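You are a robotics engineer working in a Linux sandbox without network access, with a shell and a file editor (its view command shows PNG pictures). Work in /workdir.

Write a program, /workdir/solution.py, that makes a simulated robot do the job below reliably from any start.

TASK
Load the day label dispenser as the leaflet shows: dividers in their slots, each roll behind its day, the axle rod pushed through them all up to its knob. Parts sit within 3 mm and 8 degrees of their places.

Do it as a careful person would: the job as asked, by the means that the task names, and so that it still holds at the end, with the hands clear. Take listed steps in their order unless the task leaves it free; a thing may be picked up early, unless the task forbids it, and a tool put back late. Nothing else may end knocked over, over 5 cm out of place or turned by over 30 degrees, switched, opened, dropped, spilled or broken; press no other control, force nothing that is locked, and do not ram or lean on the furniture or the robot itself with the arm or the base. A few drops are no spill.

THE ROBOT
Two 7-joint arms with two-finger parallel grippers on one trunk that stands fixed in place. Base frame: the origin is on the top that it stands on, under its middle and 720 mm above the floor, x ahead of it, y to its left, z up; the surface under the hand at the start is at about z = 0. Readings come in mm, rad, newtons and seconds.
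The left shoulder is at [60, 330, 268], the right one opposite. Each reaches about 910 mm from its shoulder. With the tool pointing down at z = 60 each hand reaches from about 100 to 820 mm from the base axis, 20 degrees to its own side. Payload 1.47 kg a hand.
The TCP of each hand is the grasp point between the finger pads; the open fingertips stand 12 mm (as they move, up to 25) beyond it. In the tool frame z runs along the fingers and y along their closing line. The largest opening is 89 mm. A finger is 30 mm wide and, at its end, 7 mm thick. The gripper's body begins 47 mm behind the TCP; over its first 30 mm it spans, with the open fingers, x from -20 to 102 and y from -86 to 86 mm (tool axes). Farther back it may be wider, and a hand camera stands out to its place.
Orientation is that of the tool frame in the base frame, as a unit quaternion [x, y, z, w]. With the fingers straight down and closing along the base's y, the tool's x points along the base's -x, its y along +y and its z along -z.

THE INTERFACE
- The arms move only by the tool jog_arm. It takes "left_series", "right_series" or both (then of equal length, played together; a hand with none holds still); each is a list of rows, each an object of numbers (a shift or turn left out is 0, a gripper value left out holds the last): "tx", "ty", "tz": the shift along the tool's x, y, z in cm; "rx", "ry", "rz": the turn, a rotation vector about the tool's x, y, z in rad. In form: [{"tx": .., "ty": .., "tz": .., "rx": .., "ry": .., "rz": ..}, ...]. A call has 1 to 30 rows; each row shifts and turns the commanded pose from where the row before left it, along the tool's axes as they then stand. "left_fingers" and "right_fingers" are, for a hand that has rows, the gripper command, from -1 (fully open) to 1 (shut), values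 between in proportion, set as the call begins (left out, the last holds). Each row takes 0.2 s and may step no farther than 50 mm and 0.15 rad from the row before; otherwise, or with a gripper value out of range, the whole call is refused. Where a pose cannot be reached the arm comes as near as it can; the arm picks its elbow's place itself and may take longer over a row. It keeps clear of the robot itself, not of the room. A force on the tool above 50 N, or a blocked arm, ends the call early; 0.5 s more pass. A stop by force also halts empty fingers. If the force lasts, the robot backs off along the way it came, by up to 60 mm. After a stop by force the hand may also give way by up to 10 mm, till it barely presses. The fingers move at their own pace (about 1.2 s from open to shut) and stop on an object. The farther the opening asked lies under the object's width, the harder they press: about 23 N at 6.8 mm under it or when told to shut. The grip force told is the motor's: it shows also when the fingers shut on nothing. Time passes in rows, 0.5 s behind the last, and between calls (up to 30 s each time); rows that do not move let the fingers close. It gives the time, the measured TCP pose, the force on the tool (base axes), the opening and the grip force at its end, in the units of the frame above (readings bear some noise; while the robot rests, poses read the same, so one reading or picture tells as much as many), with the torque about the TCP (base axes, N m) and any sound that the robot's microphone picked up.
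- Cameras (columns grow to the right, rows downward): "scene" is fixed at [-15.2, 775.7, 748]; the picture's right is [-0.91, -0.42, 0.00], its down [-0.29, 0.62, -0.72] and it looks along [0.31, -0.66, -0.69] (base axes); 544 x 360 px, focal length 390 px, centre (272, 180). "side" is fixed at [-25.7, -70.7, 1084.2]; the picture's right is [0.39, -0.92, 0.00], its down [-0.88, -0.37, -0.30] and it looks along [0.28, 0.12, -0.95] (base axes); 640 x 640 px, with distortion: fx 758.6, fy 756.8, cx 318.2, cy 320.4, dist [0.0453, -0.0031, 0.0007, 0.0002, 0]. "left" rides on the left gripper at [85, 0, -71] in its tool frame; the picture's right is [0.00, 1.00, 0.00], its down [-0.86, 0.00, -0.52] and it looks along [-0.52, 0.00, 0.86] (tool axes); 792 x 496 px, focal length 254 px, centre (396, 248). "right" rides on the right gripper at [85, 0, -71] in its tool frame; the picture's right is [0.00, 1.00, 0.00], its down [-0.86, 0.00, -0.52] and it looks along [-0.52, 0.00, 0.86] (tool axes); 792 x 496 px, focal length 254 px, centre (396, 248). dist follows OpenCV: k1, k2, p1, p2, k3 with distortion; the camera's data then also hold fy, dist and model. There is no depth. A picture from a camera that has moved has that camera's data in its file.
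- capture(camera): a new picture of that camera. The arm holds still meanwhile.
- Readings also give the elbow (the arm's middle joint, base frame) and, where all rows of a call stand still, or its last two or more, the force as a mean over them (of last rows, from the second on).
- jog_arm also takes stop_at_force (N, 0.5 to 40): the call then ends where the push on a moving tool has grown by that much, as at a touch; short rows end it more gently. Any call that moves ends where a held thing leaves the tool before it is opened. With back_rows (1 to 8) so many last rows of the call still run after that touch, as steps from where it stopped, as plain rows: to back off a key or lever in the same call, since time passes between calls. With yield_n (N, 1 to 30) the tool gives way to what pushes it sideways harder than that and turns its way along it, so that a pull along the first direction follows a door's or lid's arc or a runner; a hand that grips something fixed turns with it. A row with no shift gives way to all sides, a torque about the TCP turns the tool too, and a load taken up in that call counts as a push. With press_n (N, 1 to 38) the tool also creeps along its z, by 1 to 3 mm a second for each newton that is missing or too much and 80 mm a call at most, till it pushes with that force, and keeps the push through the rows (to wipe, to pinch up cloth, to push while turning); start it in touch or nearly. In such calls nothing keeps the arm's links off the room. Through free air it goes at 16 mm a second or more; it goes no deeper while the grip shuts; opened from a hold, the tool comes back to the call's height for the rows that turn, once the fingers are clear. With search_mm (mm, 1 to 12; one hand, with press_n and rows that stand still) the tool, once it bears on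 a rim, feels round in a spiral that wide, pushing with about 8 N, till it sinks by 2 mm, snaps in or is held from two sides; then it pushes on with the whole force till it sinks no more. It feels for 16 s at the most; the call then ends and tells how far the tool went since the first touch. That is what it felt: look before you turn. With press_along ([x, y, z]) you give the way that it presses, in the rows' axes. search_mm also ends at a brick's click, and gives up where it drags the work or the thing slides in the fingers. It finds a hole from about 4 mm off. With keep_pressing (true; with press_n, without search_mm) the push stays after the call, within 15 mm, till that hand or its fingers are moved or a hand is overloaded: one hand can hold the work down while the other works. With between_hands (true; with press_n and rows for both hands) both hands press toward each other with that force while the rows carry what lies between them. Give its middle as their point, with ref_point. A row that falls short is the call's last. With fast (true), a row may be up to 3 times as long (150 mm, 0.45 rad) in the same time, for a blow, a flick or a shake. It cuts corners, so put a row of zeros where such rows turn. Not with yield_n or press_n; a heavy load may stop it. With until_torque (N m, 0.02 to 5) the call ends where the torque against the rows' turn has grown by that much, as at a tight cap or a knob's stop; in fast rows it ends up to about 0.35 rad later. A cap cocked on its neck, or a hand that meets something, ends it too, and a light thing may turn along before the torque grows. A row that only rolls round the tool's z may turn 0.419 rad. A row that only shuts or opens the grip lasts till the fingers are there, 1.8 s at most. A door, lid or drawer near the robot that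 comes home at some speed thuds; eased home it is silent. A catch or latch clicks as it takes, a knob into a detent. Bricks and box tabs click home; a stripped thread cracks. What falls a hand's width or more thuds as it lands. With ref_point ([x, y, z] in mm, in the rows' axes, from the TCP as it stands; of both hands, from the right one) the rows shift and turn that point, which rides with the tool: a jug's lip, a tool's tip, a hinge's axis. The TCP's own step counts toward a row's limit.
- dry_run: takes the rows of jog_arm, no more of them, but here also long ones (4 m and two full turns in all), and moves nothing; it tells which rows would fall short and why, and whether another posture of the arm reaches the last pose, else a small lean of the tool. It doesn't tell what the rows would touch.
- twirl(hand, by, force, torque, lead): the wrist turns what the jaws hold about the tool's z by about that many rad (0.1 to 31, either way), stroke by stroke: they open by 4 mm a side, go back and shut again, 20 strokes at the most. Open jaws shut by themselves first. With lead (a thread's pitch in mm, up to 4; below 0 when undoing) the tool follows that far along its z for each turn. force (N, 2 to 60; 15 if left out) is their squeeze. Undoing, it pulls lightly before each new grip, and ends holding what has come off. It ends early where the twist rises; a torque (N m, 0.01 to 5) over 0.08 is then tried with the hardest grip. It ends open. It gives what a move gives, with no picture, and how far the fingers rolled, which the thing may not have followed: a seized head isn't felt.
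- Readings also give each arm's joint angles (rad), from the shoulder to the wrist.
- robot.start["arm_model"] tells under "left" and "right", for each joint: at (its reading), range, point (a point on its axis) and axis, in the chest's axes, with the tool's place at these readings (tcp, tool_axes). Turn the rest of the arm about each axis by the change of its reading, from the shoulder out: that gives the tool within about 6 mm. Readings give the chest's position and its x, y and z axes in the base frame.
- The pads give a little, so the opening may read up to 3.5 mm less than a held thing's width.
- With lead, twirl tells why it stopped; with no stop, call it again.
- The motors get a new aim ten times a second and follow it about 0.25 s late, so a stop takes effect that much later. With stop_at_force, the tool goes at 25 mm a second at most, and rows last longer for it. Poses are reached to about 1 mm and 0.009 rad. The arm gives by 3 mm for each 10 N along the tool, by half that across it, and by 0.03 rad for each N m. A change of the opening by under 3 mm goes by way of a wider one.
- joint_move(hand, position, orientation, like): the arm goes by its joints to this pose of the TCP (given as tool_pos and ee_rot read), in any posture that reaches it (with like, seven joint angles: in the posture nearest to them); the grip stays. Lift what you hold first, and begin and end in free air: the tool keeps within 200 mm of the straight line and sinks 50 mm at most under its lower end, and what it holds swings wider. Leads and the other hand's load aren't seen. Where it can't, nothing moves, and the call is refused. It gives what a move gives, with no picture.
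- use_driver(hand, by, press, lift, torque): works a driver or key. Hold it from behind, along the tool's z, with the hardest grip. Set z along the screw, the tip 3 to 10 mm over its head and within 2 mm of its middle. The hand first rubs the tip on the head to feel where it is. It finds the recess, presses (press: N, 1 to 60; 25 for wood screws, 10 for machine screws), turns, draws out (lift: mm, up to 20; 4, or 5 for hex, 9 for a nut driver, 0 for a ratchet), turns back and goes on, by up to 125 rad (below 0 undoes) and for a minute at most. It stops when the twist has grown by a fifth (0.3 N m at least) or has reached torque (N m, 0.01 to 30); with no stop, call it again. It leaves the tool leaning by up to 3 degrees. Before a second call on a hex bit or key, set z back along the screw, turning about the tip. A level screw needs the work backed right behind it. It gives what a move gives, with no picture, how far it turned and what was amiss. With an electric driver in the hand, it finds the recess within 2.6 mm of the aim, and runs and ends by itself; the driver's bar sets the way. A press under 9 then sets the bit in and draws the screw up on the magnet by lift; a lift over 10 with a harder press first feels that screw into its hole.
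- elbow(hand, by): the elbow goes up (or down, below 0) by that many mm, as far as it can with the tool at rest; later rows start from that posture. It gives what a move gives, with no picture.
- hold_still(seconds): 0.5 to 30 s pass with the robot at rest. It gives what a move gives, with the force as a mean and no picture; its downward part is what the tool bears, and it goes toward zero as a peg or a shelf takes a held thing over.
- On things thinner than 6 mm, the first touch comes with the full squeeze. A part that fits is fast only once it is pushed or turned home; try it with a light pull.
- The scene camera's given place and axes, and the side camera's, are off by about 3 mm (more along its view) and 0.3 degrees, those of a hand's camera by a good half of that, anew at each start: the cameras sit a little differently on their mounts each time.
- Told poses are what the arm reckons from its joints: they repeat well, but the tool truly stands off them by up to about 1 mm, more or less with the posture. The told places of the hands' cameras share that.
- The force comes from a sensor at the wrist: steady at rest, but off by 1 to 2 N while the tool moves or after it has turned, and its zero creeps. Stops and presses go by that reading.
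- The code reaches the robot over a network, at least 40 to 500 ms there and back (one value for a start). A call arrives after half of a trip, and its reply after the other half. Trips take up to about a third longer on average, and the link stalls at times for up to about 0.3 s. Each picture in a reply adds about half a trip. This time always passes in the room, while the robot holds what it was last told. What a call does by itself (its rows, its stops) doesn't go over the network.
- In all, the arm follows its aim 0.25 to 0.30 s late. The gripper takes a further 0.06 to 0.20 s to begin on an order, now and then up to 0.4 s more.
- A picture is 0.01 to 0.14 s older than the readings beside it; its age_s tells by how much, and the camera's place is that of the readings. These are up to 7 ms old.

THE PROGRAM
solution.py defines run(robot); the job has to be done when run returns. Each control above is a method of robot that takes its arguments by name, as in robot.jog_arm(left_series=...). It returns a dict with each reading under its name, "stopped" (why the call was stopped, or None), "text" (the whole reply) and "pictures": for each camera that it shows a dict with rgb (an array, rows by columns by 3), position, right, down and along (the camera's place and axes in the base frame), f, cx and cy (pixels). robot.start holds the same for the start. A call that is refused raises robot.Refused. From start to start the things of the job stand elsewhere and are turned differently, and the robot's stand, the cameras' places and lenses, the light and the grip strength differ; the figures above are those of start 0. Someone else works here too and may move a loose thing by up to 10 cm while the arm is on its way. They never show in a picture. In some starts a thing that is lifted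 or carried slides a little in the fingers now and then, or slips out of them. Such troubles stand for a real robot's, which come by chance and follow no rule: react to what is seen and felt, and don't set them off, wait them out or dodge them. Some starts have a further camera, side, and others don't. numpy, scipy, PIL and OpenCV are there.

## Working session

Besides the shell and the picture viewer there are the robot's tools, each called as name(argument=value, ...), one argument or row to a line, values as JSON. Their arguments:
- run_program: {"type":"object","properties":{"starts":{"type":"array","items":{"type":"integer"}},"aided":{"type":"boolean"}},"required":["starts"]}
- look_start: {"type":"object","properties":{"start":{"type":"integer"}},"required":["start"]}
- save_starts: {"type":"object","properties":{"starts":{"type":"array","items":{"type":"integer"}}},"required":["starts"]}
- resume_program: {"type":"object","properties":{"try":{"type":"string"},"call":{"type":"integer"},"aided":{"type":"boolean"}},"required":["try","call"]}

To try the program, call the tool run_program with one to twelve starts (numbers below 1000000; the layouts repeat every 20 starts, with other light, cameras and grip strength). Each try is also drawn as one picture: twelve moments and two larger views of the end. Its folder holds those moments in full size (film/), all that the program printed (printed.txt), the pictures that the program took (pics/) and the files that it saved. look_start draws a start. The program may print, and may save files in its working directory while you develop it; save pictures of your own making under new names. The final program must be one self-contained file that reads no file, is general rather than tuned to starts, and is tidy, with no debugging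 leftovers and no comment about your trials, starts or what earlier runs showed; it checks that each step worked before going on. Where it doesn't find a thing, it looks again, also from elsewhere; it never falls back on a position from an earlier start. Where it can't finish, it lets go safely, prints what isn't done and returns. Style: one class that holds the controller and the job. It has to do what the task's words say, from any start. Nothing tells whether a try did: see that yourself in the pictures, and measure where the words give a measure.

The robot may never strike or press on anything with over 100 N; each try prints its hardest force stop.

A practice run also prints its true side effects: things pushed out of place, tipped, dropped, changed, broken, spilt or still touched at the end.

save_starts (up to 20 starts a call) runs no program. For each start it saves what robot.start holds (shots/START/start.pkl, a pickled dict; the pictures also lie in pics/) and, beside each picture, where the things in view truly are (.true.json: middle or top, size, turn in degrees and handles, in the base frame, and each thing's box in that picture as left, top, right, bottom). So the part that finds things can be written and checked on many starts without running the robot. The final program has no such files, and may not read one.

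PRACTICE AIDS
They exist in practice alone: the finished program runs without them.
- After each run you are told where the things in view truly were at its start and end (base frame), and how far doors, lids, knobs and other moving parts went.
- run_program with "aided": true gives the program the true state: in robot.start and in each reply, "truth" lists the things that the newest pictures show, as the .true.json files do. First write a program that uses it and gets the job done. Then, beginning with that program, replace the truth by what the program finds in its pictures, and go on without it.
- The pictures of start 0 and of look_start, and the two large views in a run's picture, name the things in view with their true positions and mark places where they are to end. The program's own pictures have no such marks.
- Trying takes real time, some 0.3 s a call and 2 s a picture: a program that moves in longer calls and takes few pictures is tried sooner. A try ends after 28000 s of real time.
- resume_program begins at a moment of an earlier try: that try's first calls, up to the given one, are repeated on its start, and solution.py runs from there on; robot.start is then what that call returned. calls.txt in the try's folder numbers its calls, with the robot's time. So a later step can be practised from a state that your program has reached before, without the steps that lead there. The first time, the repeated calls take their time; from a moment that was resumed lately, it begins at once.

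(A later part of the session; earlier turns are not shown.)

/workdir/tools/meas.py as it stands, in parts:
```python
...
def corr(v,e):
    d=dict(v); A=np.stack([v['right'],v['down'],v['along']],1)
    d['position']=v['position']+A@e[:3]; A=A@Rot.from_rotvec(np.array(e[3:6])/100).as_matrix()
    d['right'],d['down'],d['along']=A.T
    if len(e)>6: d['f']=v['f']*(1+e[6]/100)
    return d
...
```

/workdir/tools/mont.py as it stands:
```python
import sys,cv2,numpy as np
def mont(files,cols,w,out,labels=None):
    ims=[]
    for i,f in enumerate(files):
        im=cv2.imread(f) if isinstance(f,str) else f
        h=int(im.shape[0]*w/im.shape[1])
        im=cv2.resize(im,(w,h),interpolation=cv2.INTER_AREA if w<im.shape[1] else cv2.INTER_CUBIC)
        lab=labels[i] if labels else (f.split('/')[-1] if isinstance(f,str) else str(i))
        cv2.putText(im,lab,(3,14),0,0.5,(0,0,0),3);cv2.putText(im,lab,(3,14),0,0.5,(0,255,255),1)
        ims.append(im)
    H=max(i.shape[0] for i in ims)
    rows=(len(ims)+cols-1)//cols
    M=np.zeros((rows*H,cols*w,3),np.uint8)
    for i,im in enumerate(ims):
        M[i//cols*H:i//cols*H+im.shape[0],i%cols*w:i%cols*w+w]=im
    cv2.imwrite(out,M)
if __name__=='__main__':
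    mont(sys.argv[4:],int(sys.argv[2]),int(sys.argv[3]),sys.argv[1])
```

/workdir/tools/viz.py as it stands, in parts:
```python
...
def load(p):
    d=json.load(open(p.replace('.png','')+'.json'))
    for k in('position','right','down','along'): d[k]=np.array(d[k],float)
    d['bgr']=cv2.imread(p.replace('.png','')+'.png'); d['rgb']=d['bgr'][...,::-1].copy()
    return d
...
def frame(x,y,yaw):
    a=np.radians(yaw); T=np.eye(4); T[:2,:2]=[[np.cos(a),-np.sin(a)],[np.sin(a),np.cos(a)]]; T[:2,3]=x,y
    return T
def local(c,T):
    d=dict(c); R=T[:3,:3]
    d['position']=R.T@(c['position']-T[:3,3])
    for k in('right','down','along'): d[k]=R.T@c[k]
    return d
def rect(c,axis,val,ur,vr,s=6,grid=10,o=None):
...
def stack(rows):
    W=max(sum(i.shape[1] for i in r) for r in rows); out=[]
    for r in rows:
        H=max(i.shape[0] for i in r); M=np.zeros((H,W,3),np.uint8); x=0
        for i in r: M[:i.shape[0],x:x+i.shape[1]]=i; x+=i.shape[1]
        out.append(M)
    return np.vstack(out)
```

View /workdir/runs/008_start0/film.png

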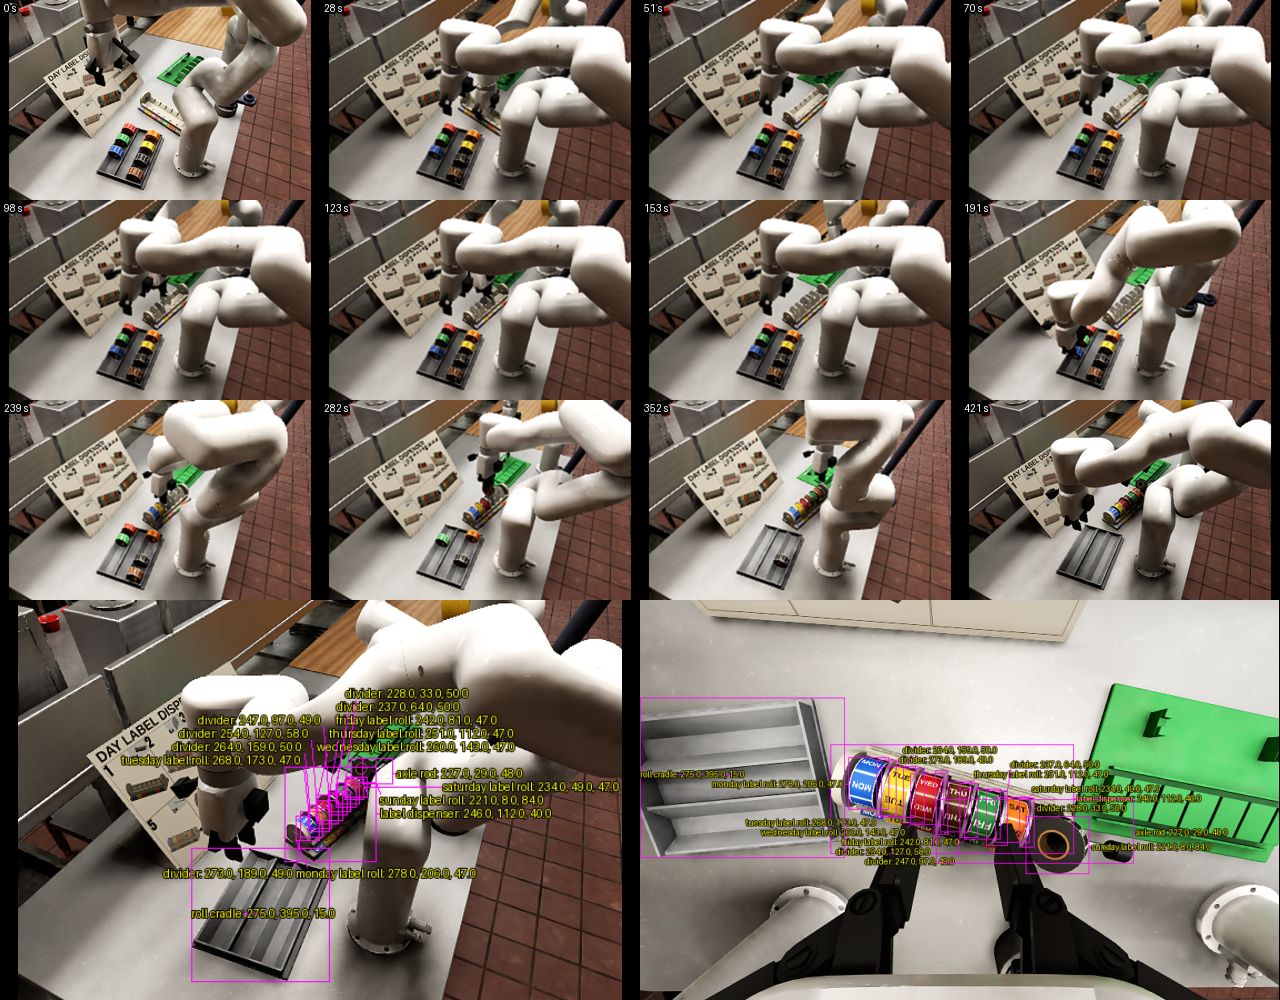

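```bash
cd /workdir; ls runs/008_start0/pics | grep png | tr '\n' ' '; python3 -c "
import json
L=json.load(open('runs/008_start0/log.json'))
print([(r['n'],r['tag']) for r in L if r['name']=='capture'])
"; ls shots/0 shots/0/pics; python3 -c "
import json;print(json.dumps(json.load(open('shots/0/pics/000_right.true.json')))[:3000])"
```

```text
000_left.png 000_right.png 000_scene.png 000_side.png 005_right.png 007_left.png 010_right.png 012_right.png 015_right.png 017_right.png 030_right.png 033_right.png 035_right.png 041_right.png 044_right.png 050_right.png 052_right.png 058_right.png 061_right.png 067_right.png 069_right.png 075_right.png 078_right.png 084_right.png 086_right.png 092_right.png 095_right.png 101_right.png 103_right.png 109_right.png 112_right.png 117_right.png 120_right.png 126_right.png 128_right.png 134_right.png 136_right.png 138_left.png 141_left.png 143_left.png 150_left.png 152_left.png 158_left.png 160_left.png 166_left.png 172_left.png 175_left.png 180_left.png 183_left.png 188_left.png 195_left.png 197_left.png 202_left.png 205_left.png 210_left.png 217_left.png 219_left.png 224_left.png 227_left.png 232_left.png 239_left.png 241_left.png 246_left.png 248_left.png 254_left.png 260_left.png 262_left.png 268_left.png 270_left.png 275_left.png 282_left.png 284_left.png 289_left.png 292_left.png 297_left.png 300_right.png 304_right.png 306_right.png 309_right.png 311_right.png 313_right.png 317_right.png 324_right.png 326_right.png [(4, 'survey'), (6, 'survey'), (8, 'cal'), (10, 'cal'), (12, 'cal'), (14, 'over dispenser'), (24, 'slid'), (26, 'rack'), (28, 'div0 hover'), (33, 'div0 lifted'), (35, 'div0 over'), (40, 'div0 done'), (42, 'div1 hover'), (47, 'div1 lifted'), (49, 'div1 over'), (54, 'div1 done'), (56, 'div2 hover'), (61, 'div2 lifted'),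 (63, 'div2 over'), (68, 'div2 done'), (70, 'div3 hover'), (75, 'div3 lifted'), (77, 'div3 over'), (82, 'div3 done'), (84, 'div4 hover'), (89, 'div4 lifted'), (91, 'div4 over'), (96, 'div4 done'), (98, 'div5 hover'), (103, 'div5 lifted'), (105, 'div5 over'), (110, 'div5 done'), (112, 'rod view'), (114, 'cal'), (116, 'cal'), (118, 'cal'), (124, 'roll0 spread'), (126, 'roll0 hover'), (131, 'roll0 lifted'), (133, 'roll0 over'), (138, 'roll0 done'), (144, 'roll1 spread'), (146, 'roll1 hover'), (151, 'roll1 lifted'), (153, 'roll1 over'), (158, 'roll1 done'), (164, 'roll2 spread'), (166, 'roll2 hover'), (171, 'roll2 lifted'), (173, 'roll2 over'), (178, 'roll2 done'), (184, 'roll3 spread'), (186, 'roll3 hover'), (191, 'roll3 lifted'), (193, 'roll3 over'), (198, 'roll3 done'), (204, 'roll4 spread'), (206, 'roll4 hover'), (211, 'roll4 lifted'), (213, 'roll4 over'), (218, 'roll4 done'), (224, 'roll5 spread'), (226, 'roll5 hover'), (231, 'roll5 lifted'), (233, 'roll5 over'), (238, 'roll5 done'), (244, 'roll6 spread'), (246, 'roll6 hover'), (251, 'roll6 lifted'), (253, 'roll6 over'), (258, 'roll6 done'), (261, 'rod hover'), (265, 'rod gripped'), (267, 'rod lifted'), (269, 'rod before'), (271, 'rod entered'), (273, 'rod half'), (277, 'knob'), (283, 'end'), (285, 'final')]
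shots/0:
pics
start.pkl

shots/0/pics:
000_left.json
000_left.png
000_left.true.json
000_right.json
000_right.png
000_right.true.json
000_scene.json
000_scene.png
000_scene.true.json
000_side.json
000_side.png
000_side.true.json
{"time_s": 0.0, "things": [{"name": "label dispenser", "centre": [240.0, 161.0, 40.0], "size": [257.0, 90.0, 79.0], "yaw": 164.0, "tilt": 0, "foot_top_z": [0.0, 79.0], "box": [475, 0, 584, 92]}, {"name": "monday label roll", "centre": [323.0, 429.0, 35.0], "size": [54.0, 54.0, 25.0], "yaw": 5.0, "tilt": 90, "foot_top_z": [7.0, 63.0], "box": [742, 9, 792, 69]}, {"name": "tuesday label roll", "centre": [225.0, 361.0, 35.0], "size": [54.0, 54.0, 25.0], "yaw": 5.0, "tilt": 90, "foot_top_z": [7.0, 63.0]}, {"name": "wednesday label roll", "centre": [334.0, 313.0, 35.0], "size": [54.0, 54.0, 25.0], "yaw": 5.0, "tilt": 90, "foot_top_z": [7.0, 63.0], "box": [645, 20, 713, 79]}, {"name": "thursday label roll", "centre": [214.0, 476.0, 35.0], "size": [54.0, 54.0, 25.0], "yaw": 5.0, "tilt": 90, "foot_top_z": [7.0, 63.0]}, {"name": "friday label roll", "centre": [328.0, 371.0, 35.0], "size": [54.0, 54.0, 25.0], "yaw": 5.0, "tilt": 90, "foot_top_z": [7.0, 63.0], "box": [692, 14, 770, 74]}, {"name": "saturday label roll", "centre": [230.0, 303.0, 35.0], "size": [54.0, 54.0, 25.0], "yaw": 5.0, "tilt": 90, "foot_top_z": [7.0, 63.0]}, {"name": "sunday label roll", "centre": [219.0, 419.0, 35.0], "size": [54.0, 54.0, 25.0], "yaw": 5.0, "tilt": 90, "foot_top_z": [7.0, 63.0]}, {"name": "divider", "centre": [256.0, -108.0, 38.0], "size": [3.0, 64.0, 59.0], "yaw": -101.0, "tilt": 2, "foot_top_z": [8.0, 67.0]}, {"name": "divider", "centre": [249.0, -148.0, 38.0], "size": [3.0, 64.0, 59.0], "yaw": -101.0, "tilt": 2, "foot_top_z": [8.0, 67.0]}, {"name": "divider", "centre":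 [242.0, -187.0, 38.0], "size": [3.0, 64.0, 59.0], "yaw": -101.0, "tilt": 2, "foot_top_z": [8.0, 67.0]}, {"name": "divider", "centre": [234.0, -226.0, 38.0], "size": [3.0, 64.0, 59.0], "yaw": -101.0, "tilt": 2, "foot_top_z": [8.0, 67.0]}, {"name": "divider", "centre": [227.0, -265.0, 38.0], "size": [3.0, 64.0, 59.0], "yaw": -101.0, "tilt": 2, "foot_top_z": [8.0, 67.0]}, {"name": "divider", "centre": [219.0, -305.0, 38.0], "size": [3.0, 64.0, 59.0], "yaw": -101.0, "tilt": 2, "foot_top_z": [8.0, 67.0]}, {"name": "axle rod", "centre": [332.0, -224.0, 28.0], "size": [24.0, 24.0, 274.0], "yaw": 169.0, "tilt": 90, "foot_top_z": [15.0, 42.0], "box": [96, 8, 342, 78]}, {"name": "roll cradle", "centre": [275.0, 395.0, 15.0], "size": [230.0, 190.0, 30.0], "yaw": -85.0, "tilt": 0, "foot_top_z": [0.0, 30.0], "box": [618, 0, 792, 96]}]}
```

```bash
cd /workdir; P=runs/008_start0/pics; python3 tools/mont.py tmp/m.png 2 792 $P/005_right.png $P/007_left.png $P/033_right.png $P/035_right.png $P/041_right.png $P/061_right.png
```

```text
(no output)
```

View /workdir/tmp/m.png

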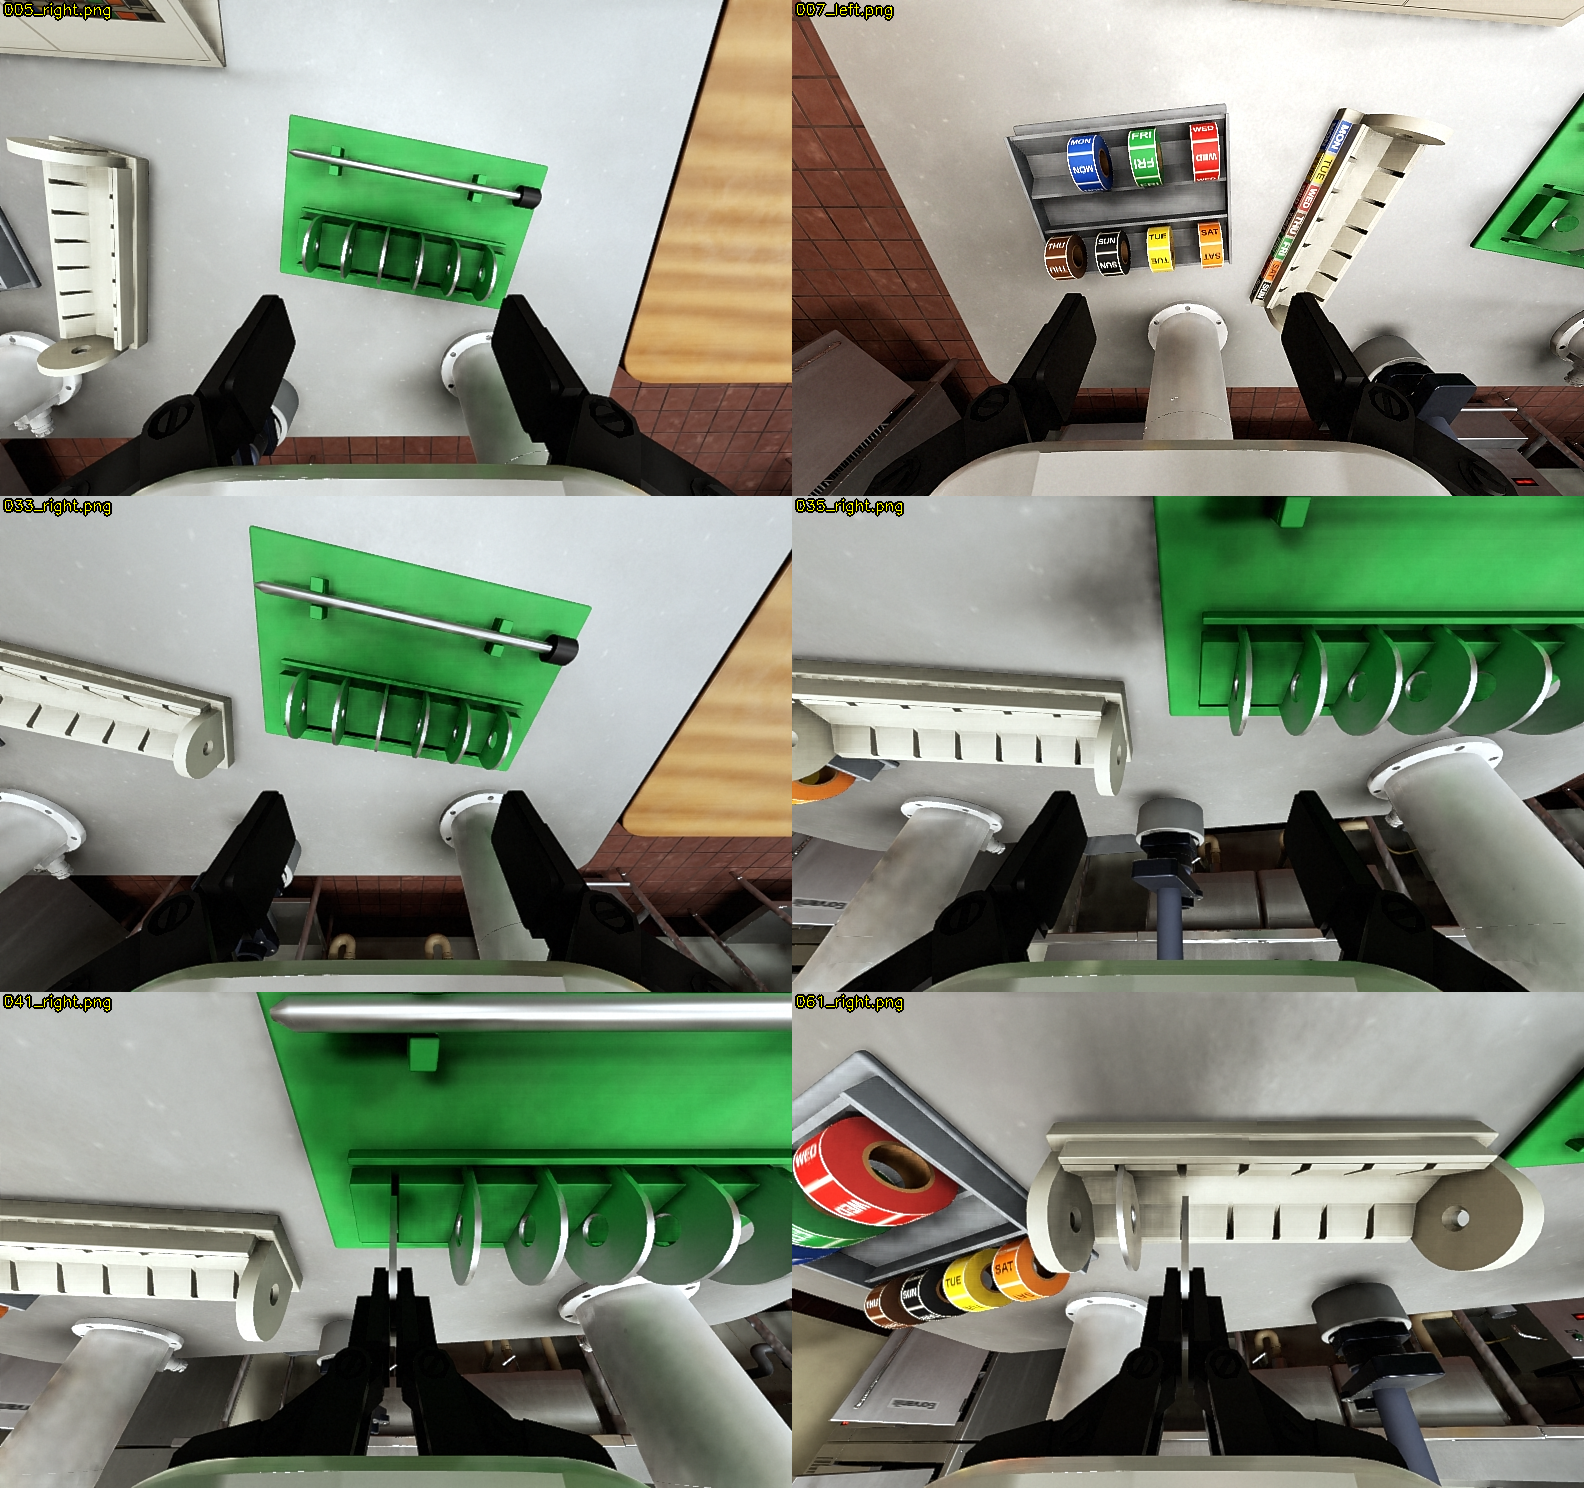

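```bash
cd /workdir; python3 tools/mont.py tmp/m.png 5 330 $(for i in $(seq 0 19); do echo shots/$i/pics/000_scene.png; done); cat tools/lay.py | head -30; python3 tools/lay.py 2>/dev/null | head -30
```

```text
import pickle,json,glob,numpy as np
for s in range(20):
    d=pickle.load(open(f'shots/{s}/start.pkl','rb'))
    T={}
    for f in glob.glob(f'shots/{s}/pics/*.true.json'):
        for t in json.load(open(f))['things']:
            T[(t['name'],tuple(t['centre']))]=t
    print('START',s,list(d['pictures']), d['left_tool_pos'],d['right_tool_pos'],'chest',d['chest position'], 'scene',d['pictures']['scene']['position'], d['pictures']['scene']['rgb'].shape, d['pictures']['left']['rgb'].shape, d['pictures']['left']['f'])
    for (n,c),t in T.items():
        if n in('label dispenser','axle rod','roll cradle'): print('   ',n,c,t['size'],t['yaw'],t['tilt'],t['foot_top_z'])
    print('    div',[(c,t['yaw'],t['tilt']) for (n,c),t in T.items() if n=='divider'][::5], sum(n=='divider' for n,c in T))
    print('    rolls',[(n[:3],c[0],c[1]) for (n,c),t in T.items() if 'label roll' in n])
    print('    other',[n for n,c in T if n not in ('label dispenser','axle rod','roll cradle','divider') and 'label roll' not in n])
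START 0 ['scene', 'right', 'left', 'side'] [355.9, 339.5, 334.6] [462.2, -23.5, 350.3] chest [0.1, -0.0, 267.8] scene [-15.2 775.7 748. ] (360, 544, 3) (496, 792, 3) 253.9
    label dispenser (240.0, 161.0, 40.0) [257.0, 90.0, 79.0] 164.0 0 [0.0, 79.0]
    axle rod (332.0, -224.0, 28.0) [24.0, 24.0, 274.0] 169.0 90 [15.0, 42.0]
    roll cradle (275.0, 395.0, 15.0) [230.0, 190.0, 30.0] -85.0 0 [0.0, 30.0]
    div [((256.0, -108.0, 38.0), -101.0, 2), ((219.0, -305.0, 38.0), -101.0, 2)] 6
    rolls [('mon', 323.0, 429.0), ('tue', 225.0, 361.0), ('wed', 334.0, 313.0), ('thu', 214.0, 476.0), ('fri', 328.0, 371.0), ('sat', 230.0, 303.0), ('sun', 219.0, 419.0)]
    other []
START 1 ['scene', 'right', 'left', 'side'] [395.9, 239.3, 350.4] [449.7, -109.5, 270.0] chest [0.1, -0.1, 268.1] scene [759.2 559.8 720.2] (360, 544, 3) (496, 792, 3) 253.9
    label dispenser (223.0, 80.0, 40.0) [257.0, 90.0, 79.0] -102.0 0 [0.0, 79.0]
    axle rod (311.0, -233.0, 28.0) [24.0, 24.0, 274.0] 176.0 90 [15.0, 42.0]
    div [((223.0, -127.0, 38.0), -94.0, 2), ((209.0, -326.0, 38.0), -94.0, 2)] 6
    rolls [('mon', 346.0, 380.0), ('tue', 236.0, 333.0), ('wed', 333.0, 264.0), ('thu', 248.0, 448.0), ('fri', 340.0, 322.0), ('sat', 230.0, 275.0), ('sun', 242.0, 391.0)]
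    other ['day label leaflet']
START 2 ['scene', 'right', 'left', 'side'] [363.6, 286.2, 327.1] [387.2, -60.4, 269.6] chest [0.1, -0.1, 267.8] scene [-122.4  484.8  943.1] (360, 544, 3) (496, 792, 3) 253.9
    label dispenser (217.0, 94.0, 40.0) [257.0, 90.0, 79.0] -76.0 0 [0.0, 79.0]
    axle rod (359.0, -224.0, 28.0) [24.0, 24.0, 274.0] -180.0 90 [15.0, 42.0]
    div [((263.0, -124.0, 38.0), -90.0, 2), ((263.0, -324.0, 38.0), -90.0, 2)] 6
    rolls [('mon', 327.0, 414.0), ('tue', 223.0, 356.0), ('wed', 327.0, 298.0), ('thu', 223.0, 472.0), ('fri', 327.0, 356.0), ('sat', 223.0, 298.0), ('sun', 223.0, 414.0)]
    other ['day label leaflet']
START 3 ['scene', 'right', 'left', 'side'] [351.6, 413.1, 327.8] [462.8, -8.5, 348.7] chest [0.0, 0.0, 268.2] scene [ 473.9 -590.6  703.7] (360, 544, 3) (496, 792, 3) 253.9
    label dispenser (282.0, 141.0, 40.0) [257.0, 90.0, 79.0] 58.0 0 [0.0, 79.0]
    axle rod (311.0, -159.0, 28.0) [24.0, 24.0, 274.0] -179.0 90 [15.0, 42.0]
    roll cradle (268.0, 425.0, 15.0) [230.0, 190.0, 30.0] -90.0 0 [0.0, 30.0]
    div [((214.0, -60.0, 38.0), -89.0, 2), ((216.0, -260.0, 38.0), -89.0, 2)] 6
    rolls [('mon', 319.0, 454.0), ('tue', 215.0, 396.0), ('wed', 319.0, 338.0), ('thu', 215.0, 512.0), ('fri', 319.0, 396.0), ('sat', 215.0, 338.0), ('sun', 215.0, 454.0)]
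    other []
START 4 ['scene', 'right', 'left', 'side'] [440.1, 291.4, 272.7] [462.2, -16.6, 285.1] chest [0.1, 0.1, 267.9] scene [ 304.4 -716.4  680.4] (360, 544, 3) (496, 792, 3) 253.9
    label dispenser (232.0, 134.0, 40.0) [257.0, 90.0, 79.0] 174.0 0 [0.0, 79.0]
    axle rod (326.0, -222.0, 28.0) [24.0, 24.0, 274.0] 174.0 90 [15.0, 42.0]
    div [((240.0, -113.0, 38.0), -96.0, 2), ((221.0, -312.0, 38.0), -96.0, 2)] 6
```

View /workdir/tmp/m.png

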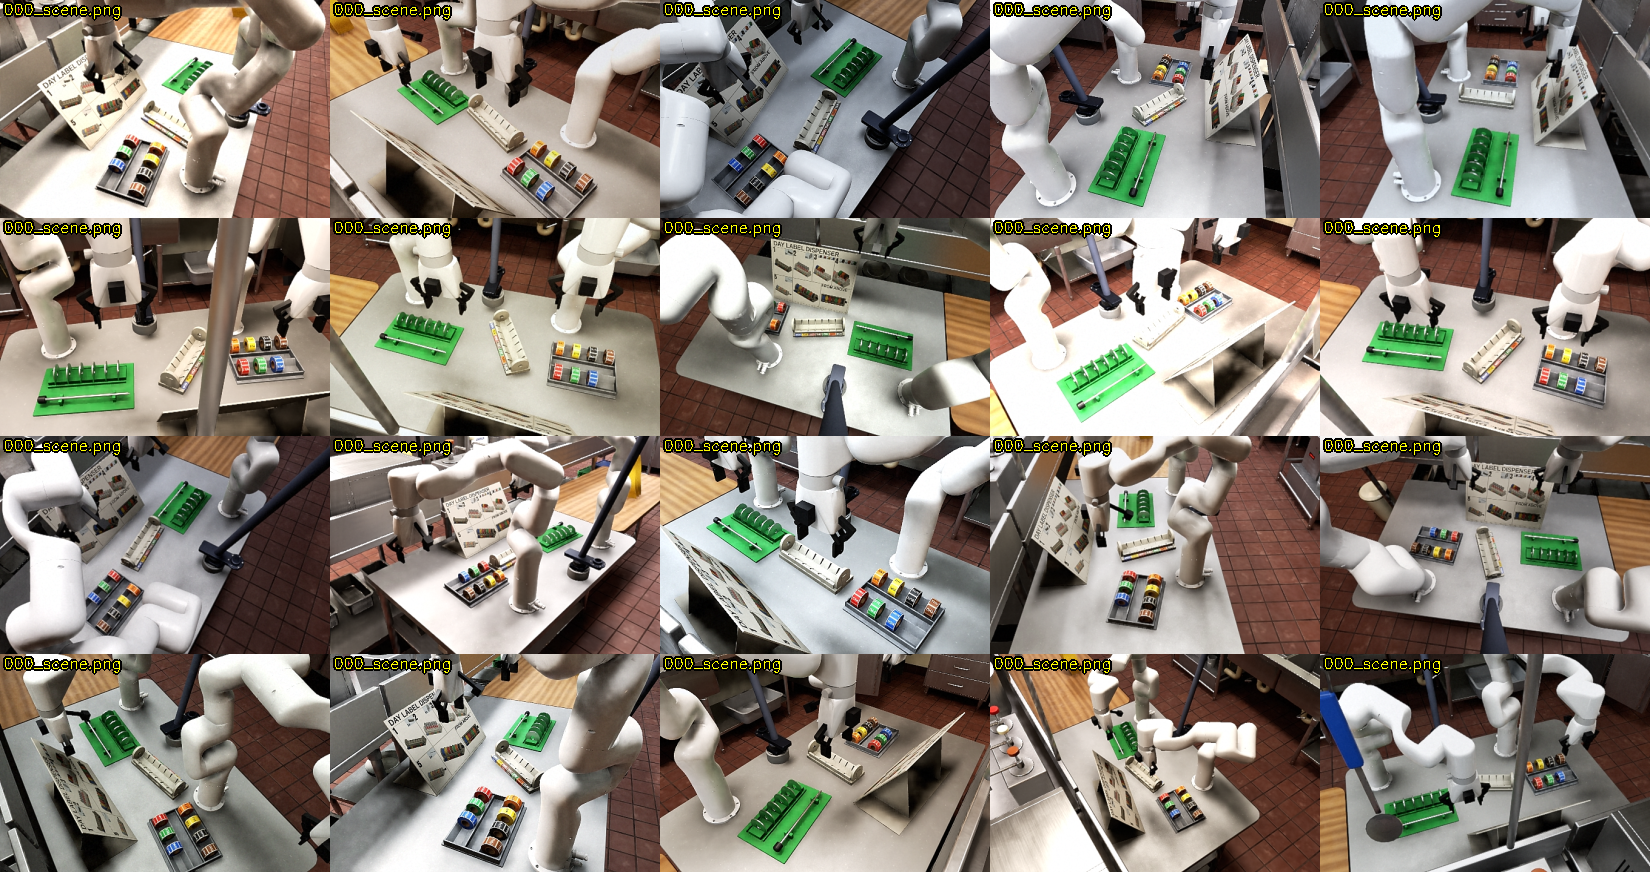

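```bash
cd /workdir; time python3 tmp/md.py; cat > tmp/r1.py <<'E'
import sys; sys.path.insert(0,'/workdir/tools')
from meas import *
import json
L=json.load(open('runs/008_start0/log.json'))
D=np.array([t[1] for t in L[3]['truth'] if t[0]=='divider']); print(D, D.mean(0), np.degrees(np.arctan2(*(D[-1]-D[0])[1::-1])))
T=frame(*D.mean(0)[:2],-100.7)
e=[1.3,0.2,2,0,0,0]
a=local(corr(load('runs/008_start0/pics/136_right'),e),T)
b=local(corr(load('runs/008_start0/pics/033_right'),e),T)
cv2.imwrite('tmp/m.png',stack([[rect(a,'z',8,(-165,165),(-70,145),s=4.5)],[rect(b,'z',28,(-165,165),(70,120),s=4.5)]]))
E
python3 tmp/r1.py
```

```text
{'X': 225.95, 'Y': 76.88, 'yaw': -102.0, 'xi': 116.42, 'tw': 10.15, 'R': 31.95, 'za': 48.28, 'zf': 21.36, 'yb': 12.07, 'yt': 28.98, 'zt': 38.24, 'ys': 32.66, 'yw': 36.77, 'st': 2.77, 'sb': 1.8, 'p': 33.84, 'zl': 21.43, 'l0': -48.63, 'l1': -39.09, 'lw': 15.13, 'rc': 8.0, 'zb': 21.1, 'bx0': -127.17, 'bx1': 116.95, 'by0': -50.54, 'by1': 41.0, 'yf': -33.0}
cam [ 0.01  0.65  2.38 -0.08  0.15  0.01  0.  ] view offs rms [0.05 0.05 0.08] max 0.14
n, mad [(547, 0.13), (535, 0.13), (526, 0.13), (485, 0.14), (484, 0.17)]
{'X': 226.75, 'Y': 78.06, 'yaw': -101.94, 'xi': 116.35, 'tw': 10.14, 'R': 31.93, 'za': 46.85, 'zf': 19.93, 'yb': 12.03, 'yt': 28.95, 'zt': 36.84, 'ys': 32.6, 'yw': 36.72, 'st': 2.76, 'sb': 1.81, 'p': 33.81, 'zl': 20.0, 'l0': -48.51, 'l1': -39.13, 'lw': 15.12, 'rc': 7.99, 'zb': 19.9, 'bx0': -126.92, 'bx1': 116.42, 'by0': -50.22, 'by1': 40.65, 'yf': -33.0}
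cam [ 1.28  0.22  3.95 -0.17  0.21 -0.06 -0.02] view offs rms [0.07 0.08 0.08] max 0.21
n, mad [(543, 0.13), (534, 0.13), (522, 0.13), (482, 0.13), (486, 0.14), (377, 0.11), (388, 0.13), (445, 0.12), (491, 0.09), (535, 0.11), (490, 0.12), (473, 0.14), (453, 0.15), (449, 0.1), (364, 0.11), (237, 0.15), (353, 0.17)]
{'X': 226.76, 'Y': 78.06, 'yaw': -101.95, 'xi': 116.33, 'tw': 10.13, 'R': 31.92, 'za': 46.79, 'zf': 19.83, 'yb': 12.01, 'yt': 28.96, 'zt': 36.79, 'ys': 32.59, 'yw': 36.67, 'st': 2.79, 'sb': 1.83, 'p': 33.8, 'zl': 19.97, 'l0': -48.49, 'l1': -39.14, 'lw': 15.12, 'rc': 8.02, 'zb': 19.84, 'bx0': -126.9, 'bx1': 116.38, 'by0': -49.92, 'by1': 40.66, 'yf': -33.0}
cam [ 1.3   0.22  4.   -0.16  0.2  -0.05  0.  ] view offs rms [0.07 0.08 0.09] max 0.21
n, mad [(542, 0.13), (532, 0.12), (518, 0.13), (479, 0.14), (482, 0.15), (373, 0.11), (386, 0.13), (444, 0.11), (490, 0.1), (530, 0.1), (489, 0.12), (470, 0.14), (451, 0.15), (449, 0.11), (361, 0.1), (236, 0.12), (345, 0.17), (118, 0.17), (149, 0.15), (116, 0.15), (193, 0.12), (195, 0.12)]
[[ 256. -108.   38.]
 [ 249. -148.   38.]
 [ 242. -187.   38.]
 [ 234. -226.   38.]
 [ 227. -265.   38.]
 [ 219. -305.   38.]] [ 237.83333333 -206.5          38.        ] -100.63721450929009
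real	3m56.111s
user	4m3.326s
sys	0m0.617s
```

View /workdir/tmp/m.png

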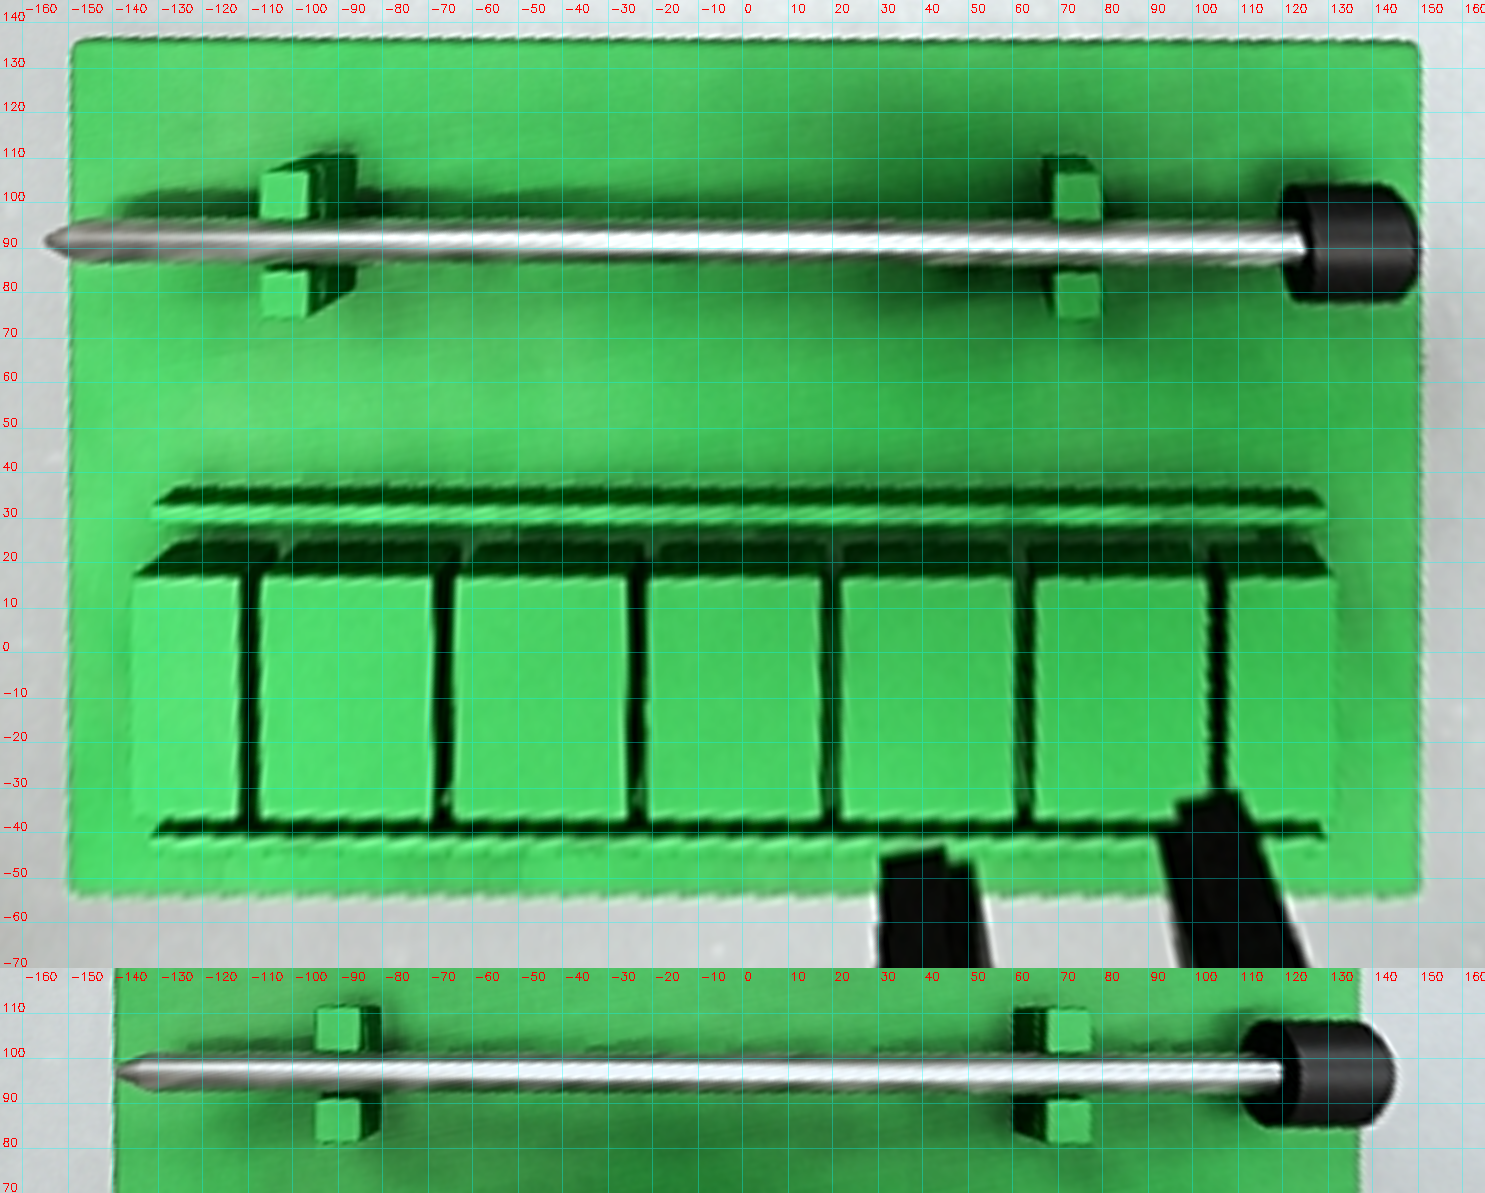

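```bash
cd /workdir; cat > tmp/r2.py <<'E'
import sys; sys.path.insert(0,'/workdir/tools')
from meas import *
import json
L=json.load(open('runs/008_start0/log.json'))
print([t for t in L[125]['truth'] if 'roll' in t[0]])
P='runs/008_start0/pics/'
a=load(P+'152_left'); b=load(P+'160_left'); c=load(P+'188_left'); d=load(P+'180_left');e=load(P+'306_right');f=load(P+'309_right')
cv2.imwrite('tmp/m.png',stack([[a['bgr'][:400],b['bgr'][:400]],[c['bgr'][:400],d['bgr'][:400]],[e['bgr'][:400],f['bgr'][:400]]]))
E
python3 tmp/r2.py
```

```text
[['monday label roll', [323.0, 429.0, 35.0], 5.0, 90], ['tuesday label roll', [225.0, 361.0, 35.0], 5.0, 90], ['wednesday label roll', [334.0, 313.0, 35.0], 5.0, 90], ['thursday label roll', [214.0, 476.0, 35.0], 5.0, 90], ['friday label roll', [328.0, 371.0, 35.0], 5.0, 90], ['saturday label roll', [230.0, 303.0, 35.0], 5.0, 90], ['sunday label roll', [219.0, 419.0, 35.0], 5.0, 90], ['roll cradle', [275.0, 395.0, 15.0], -85.0, 0]]
```

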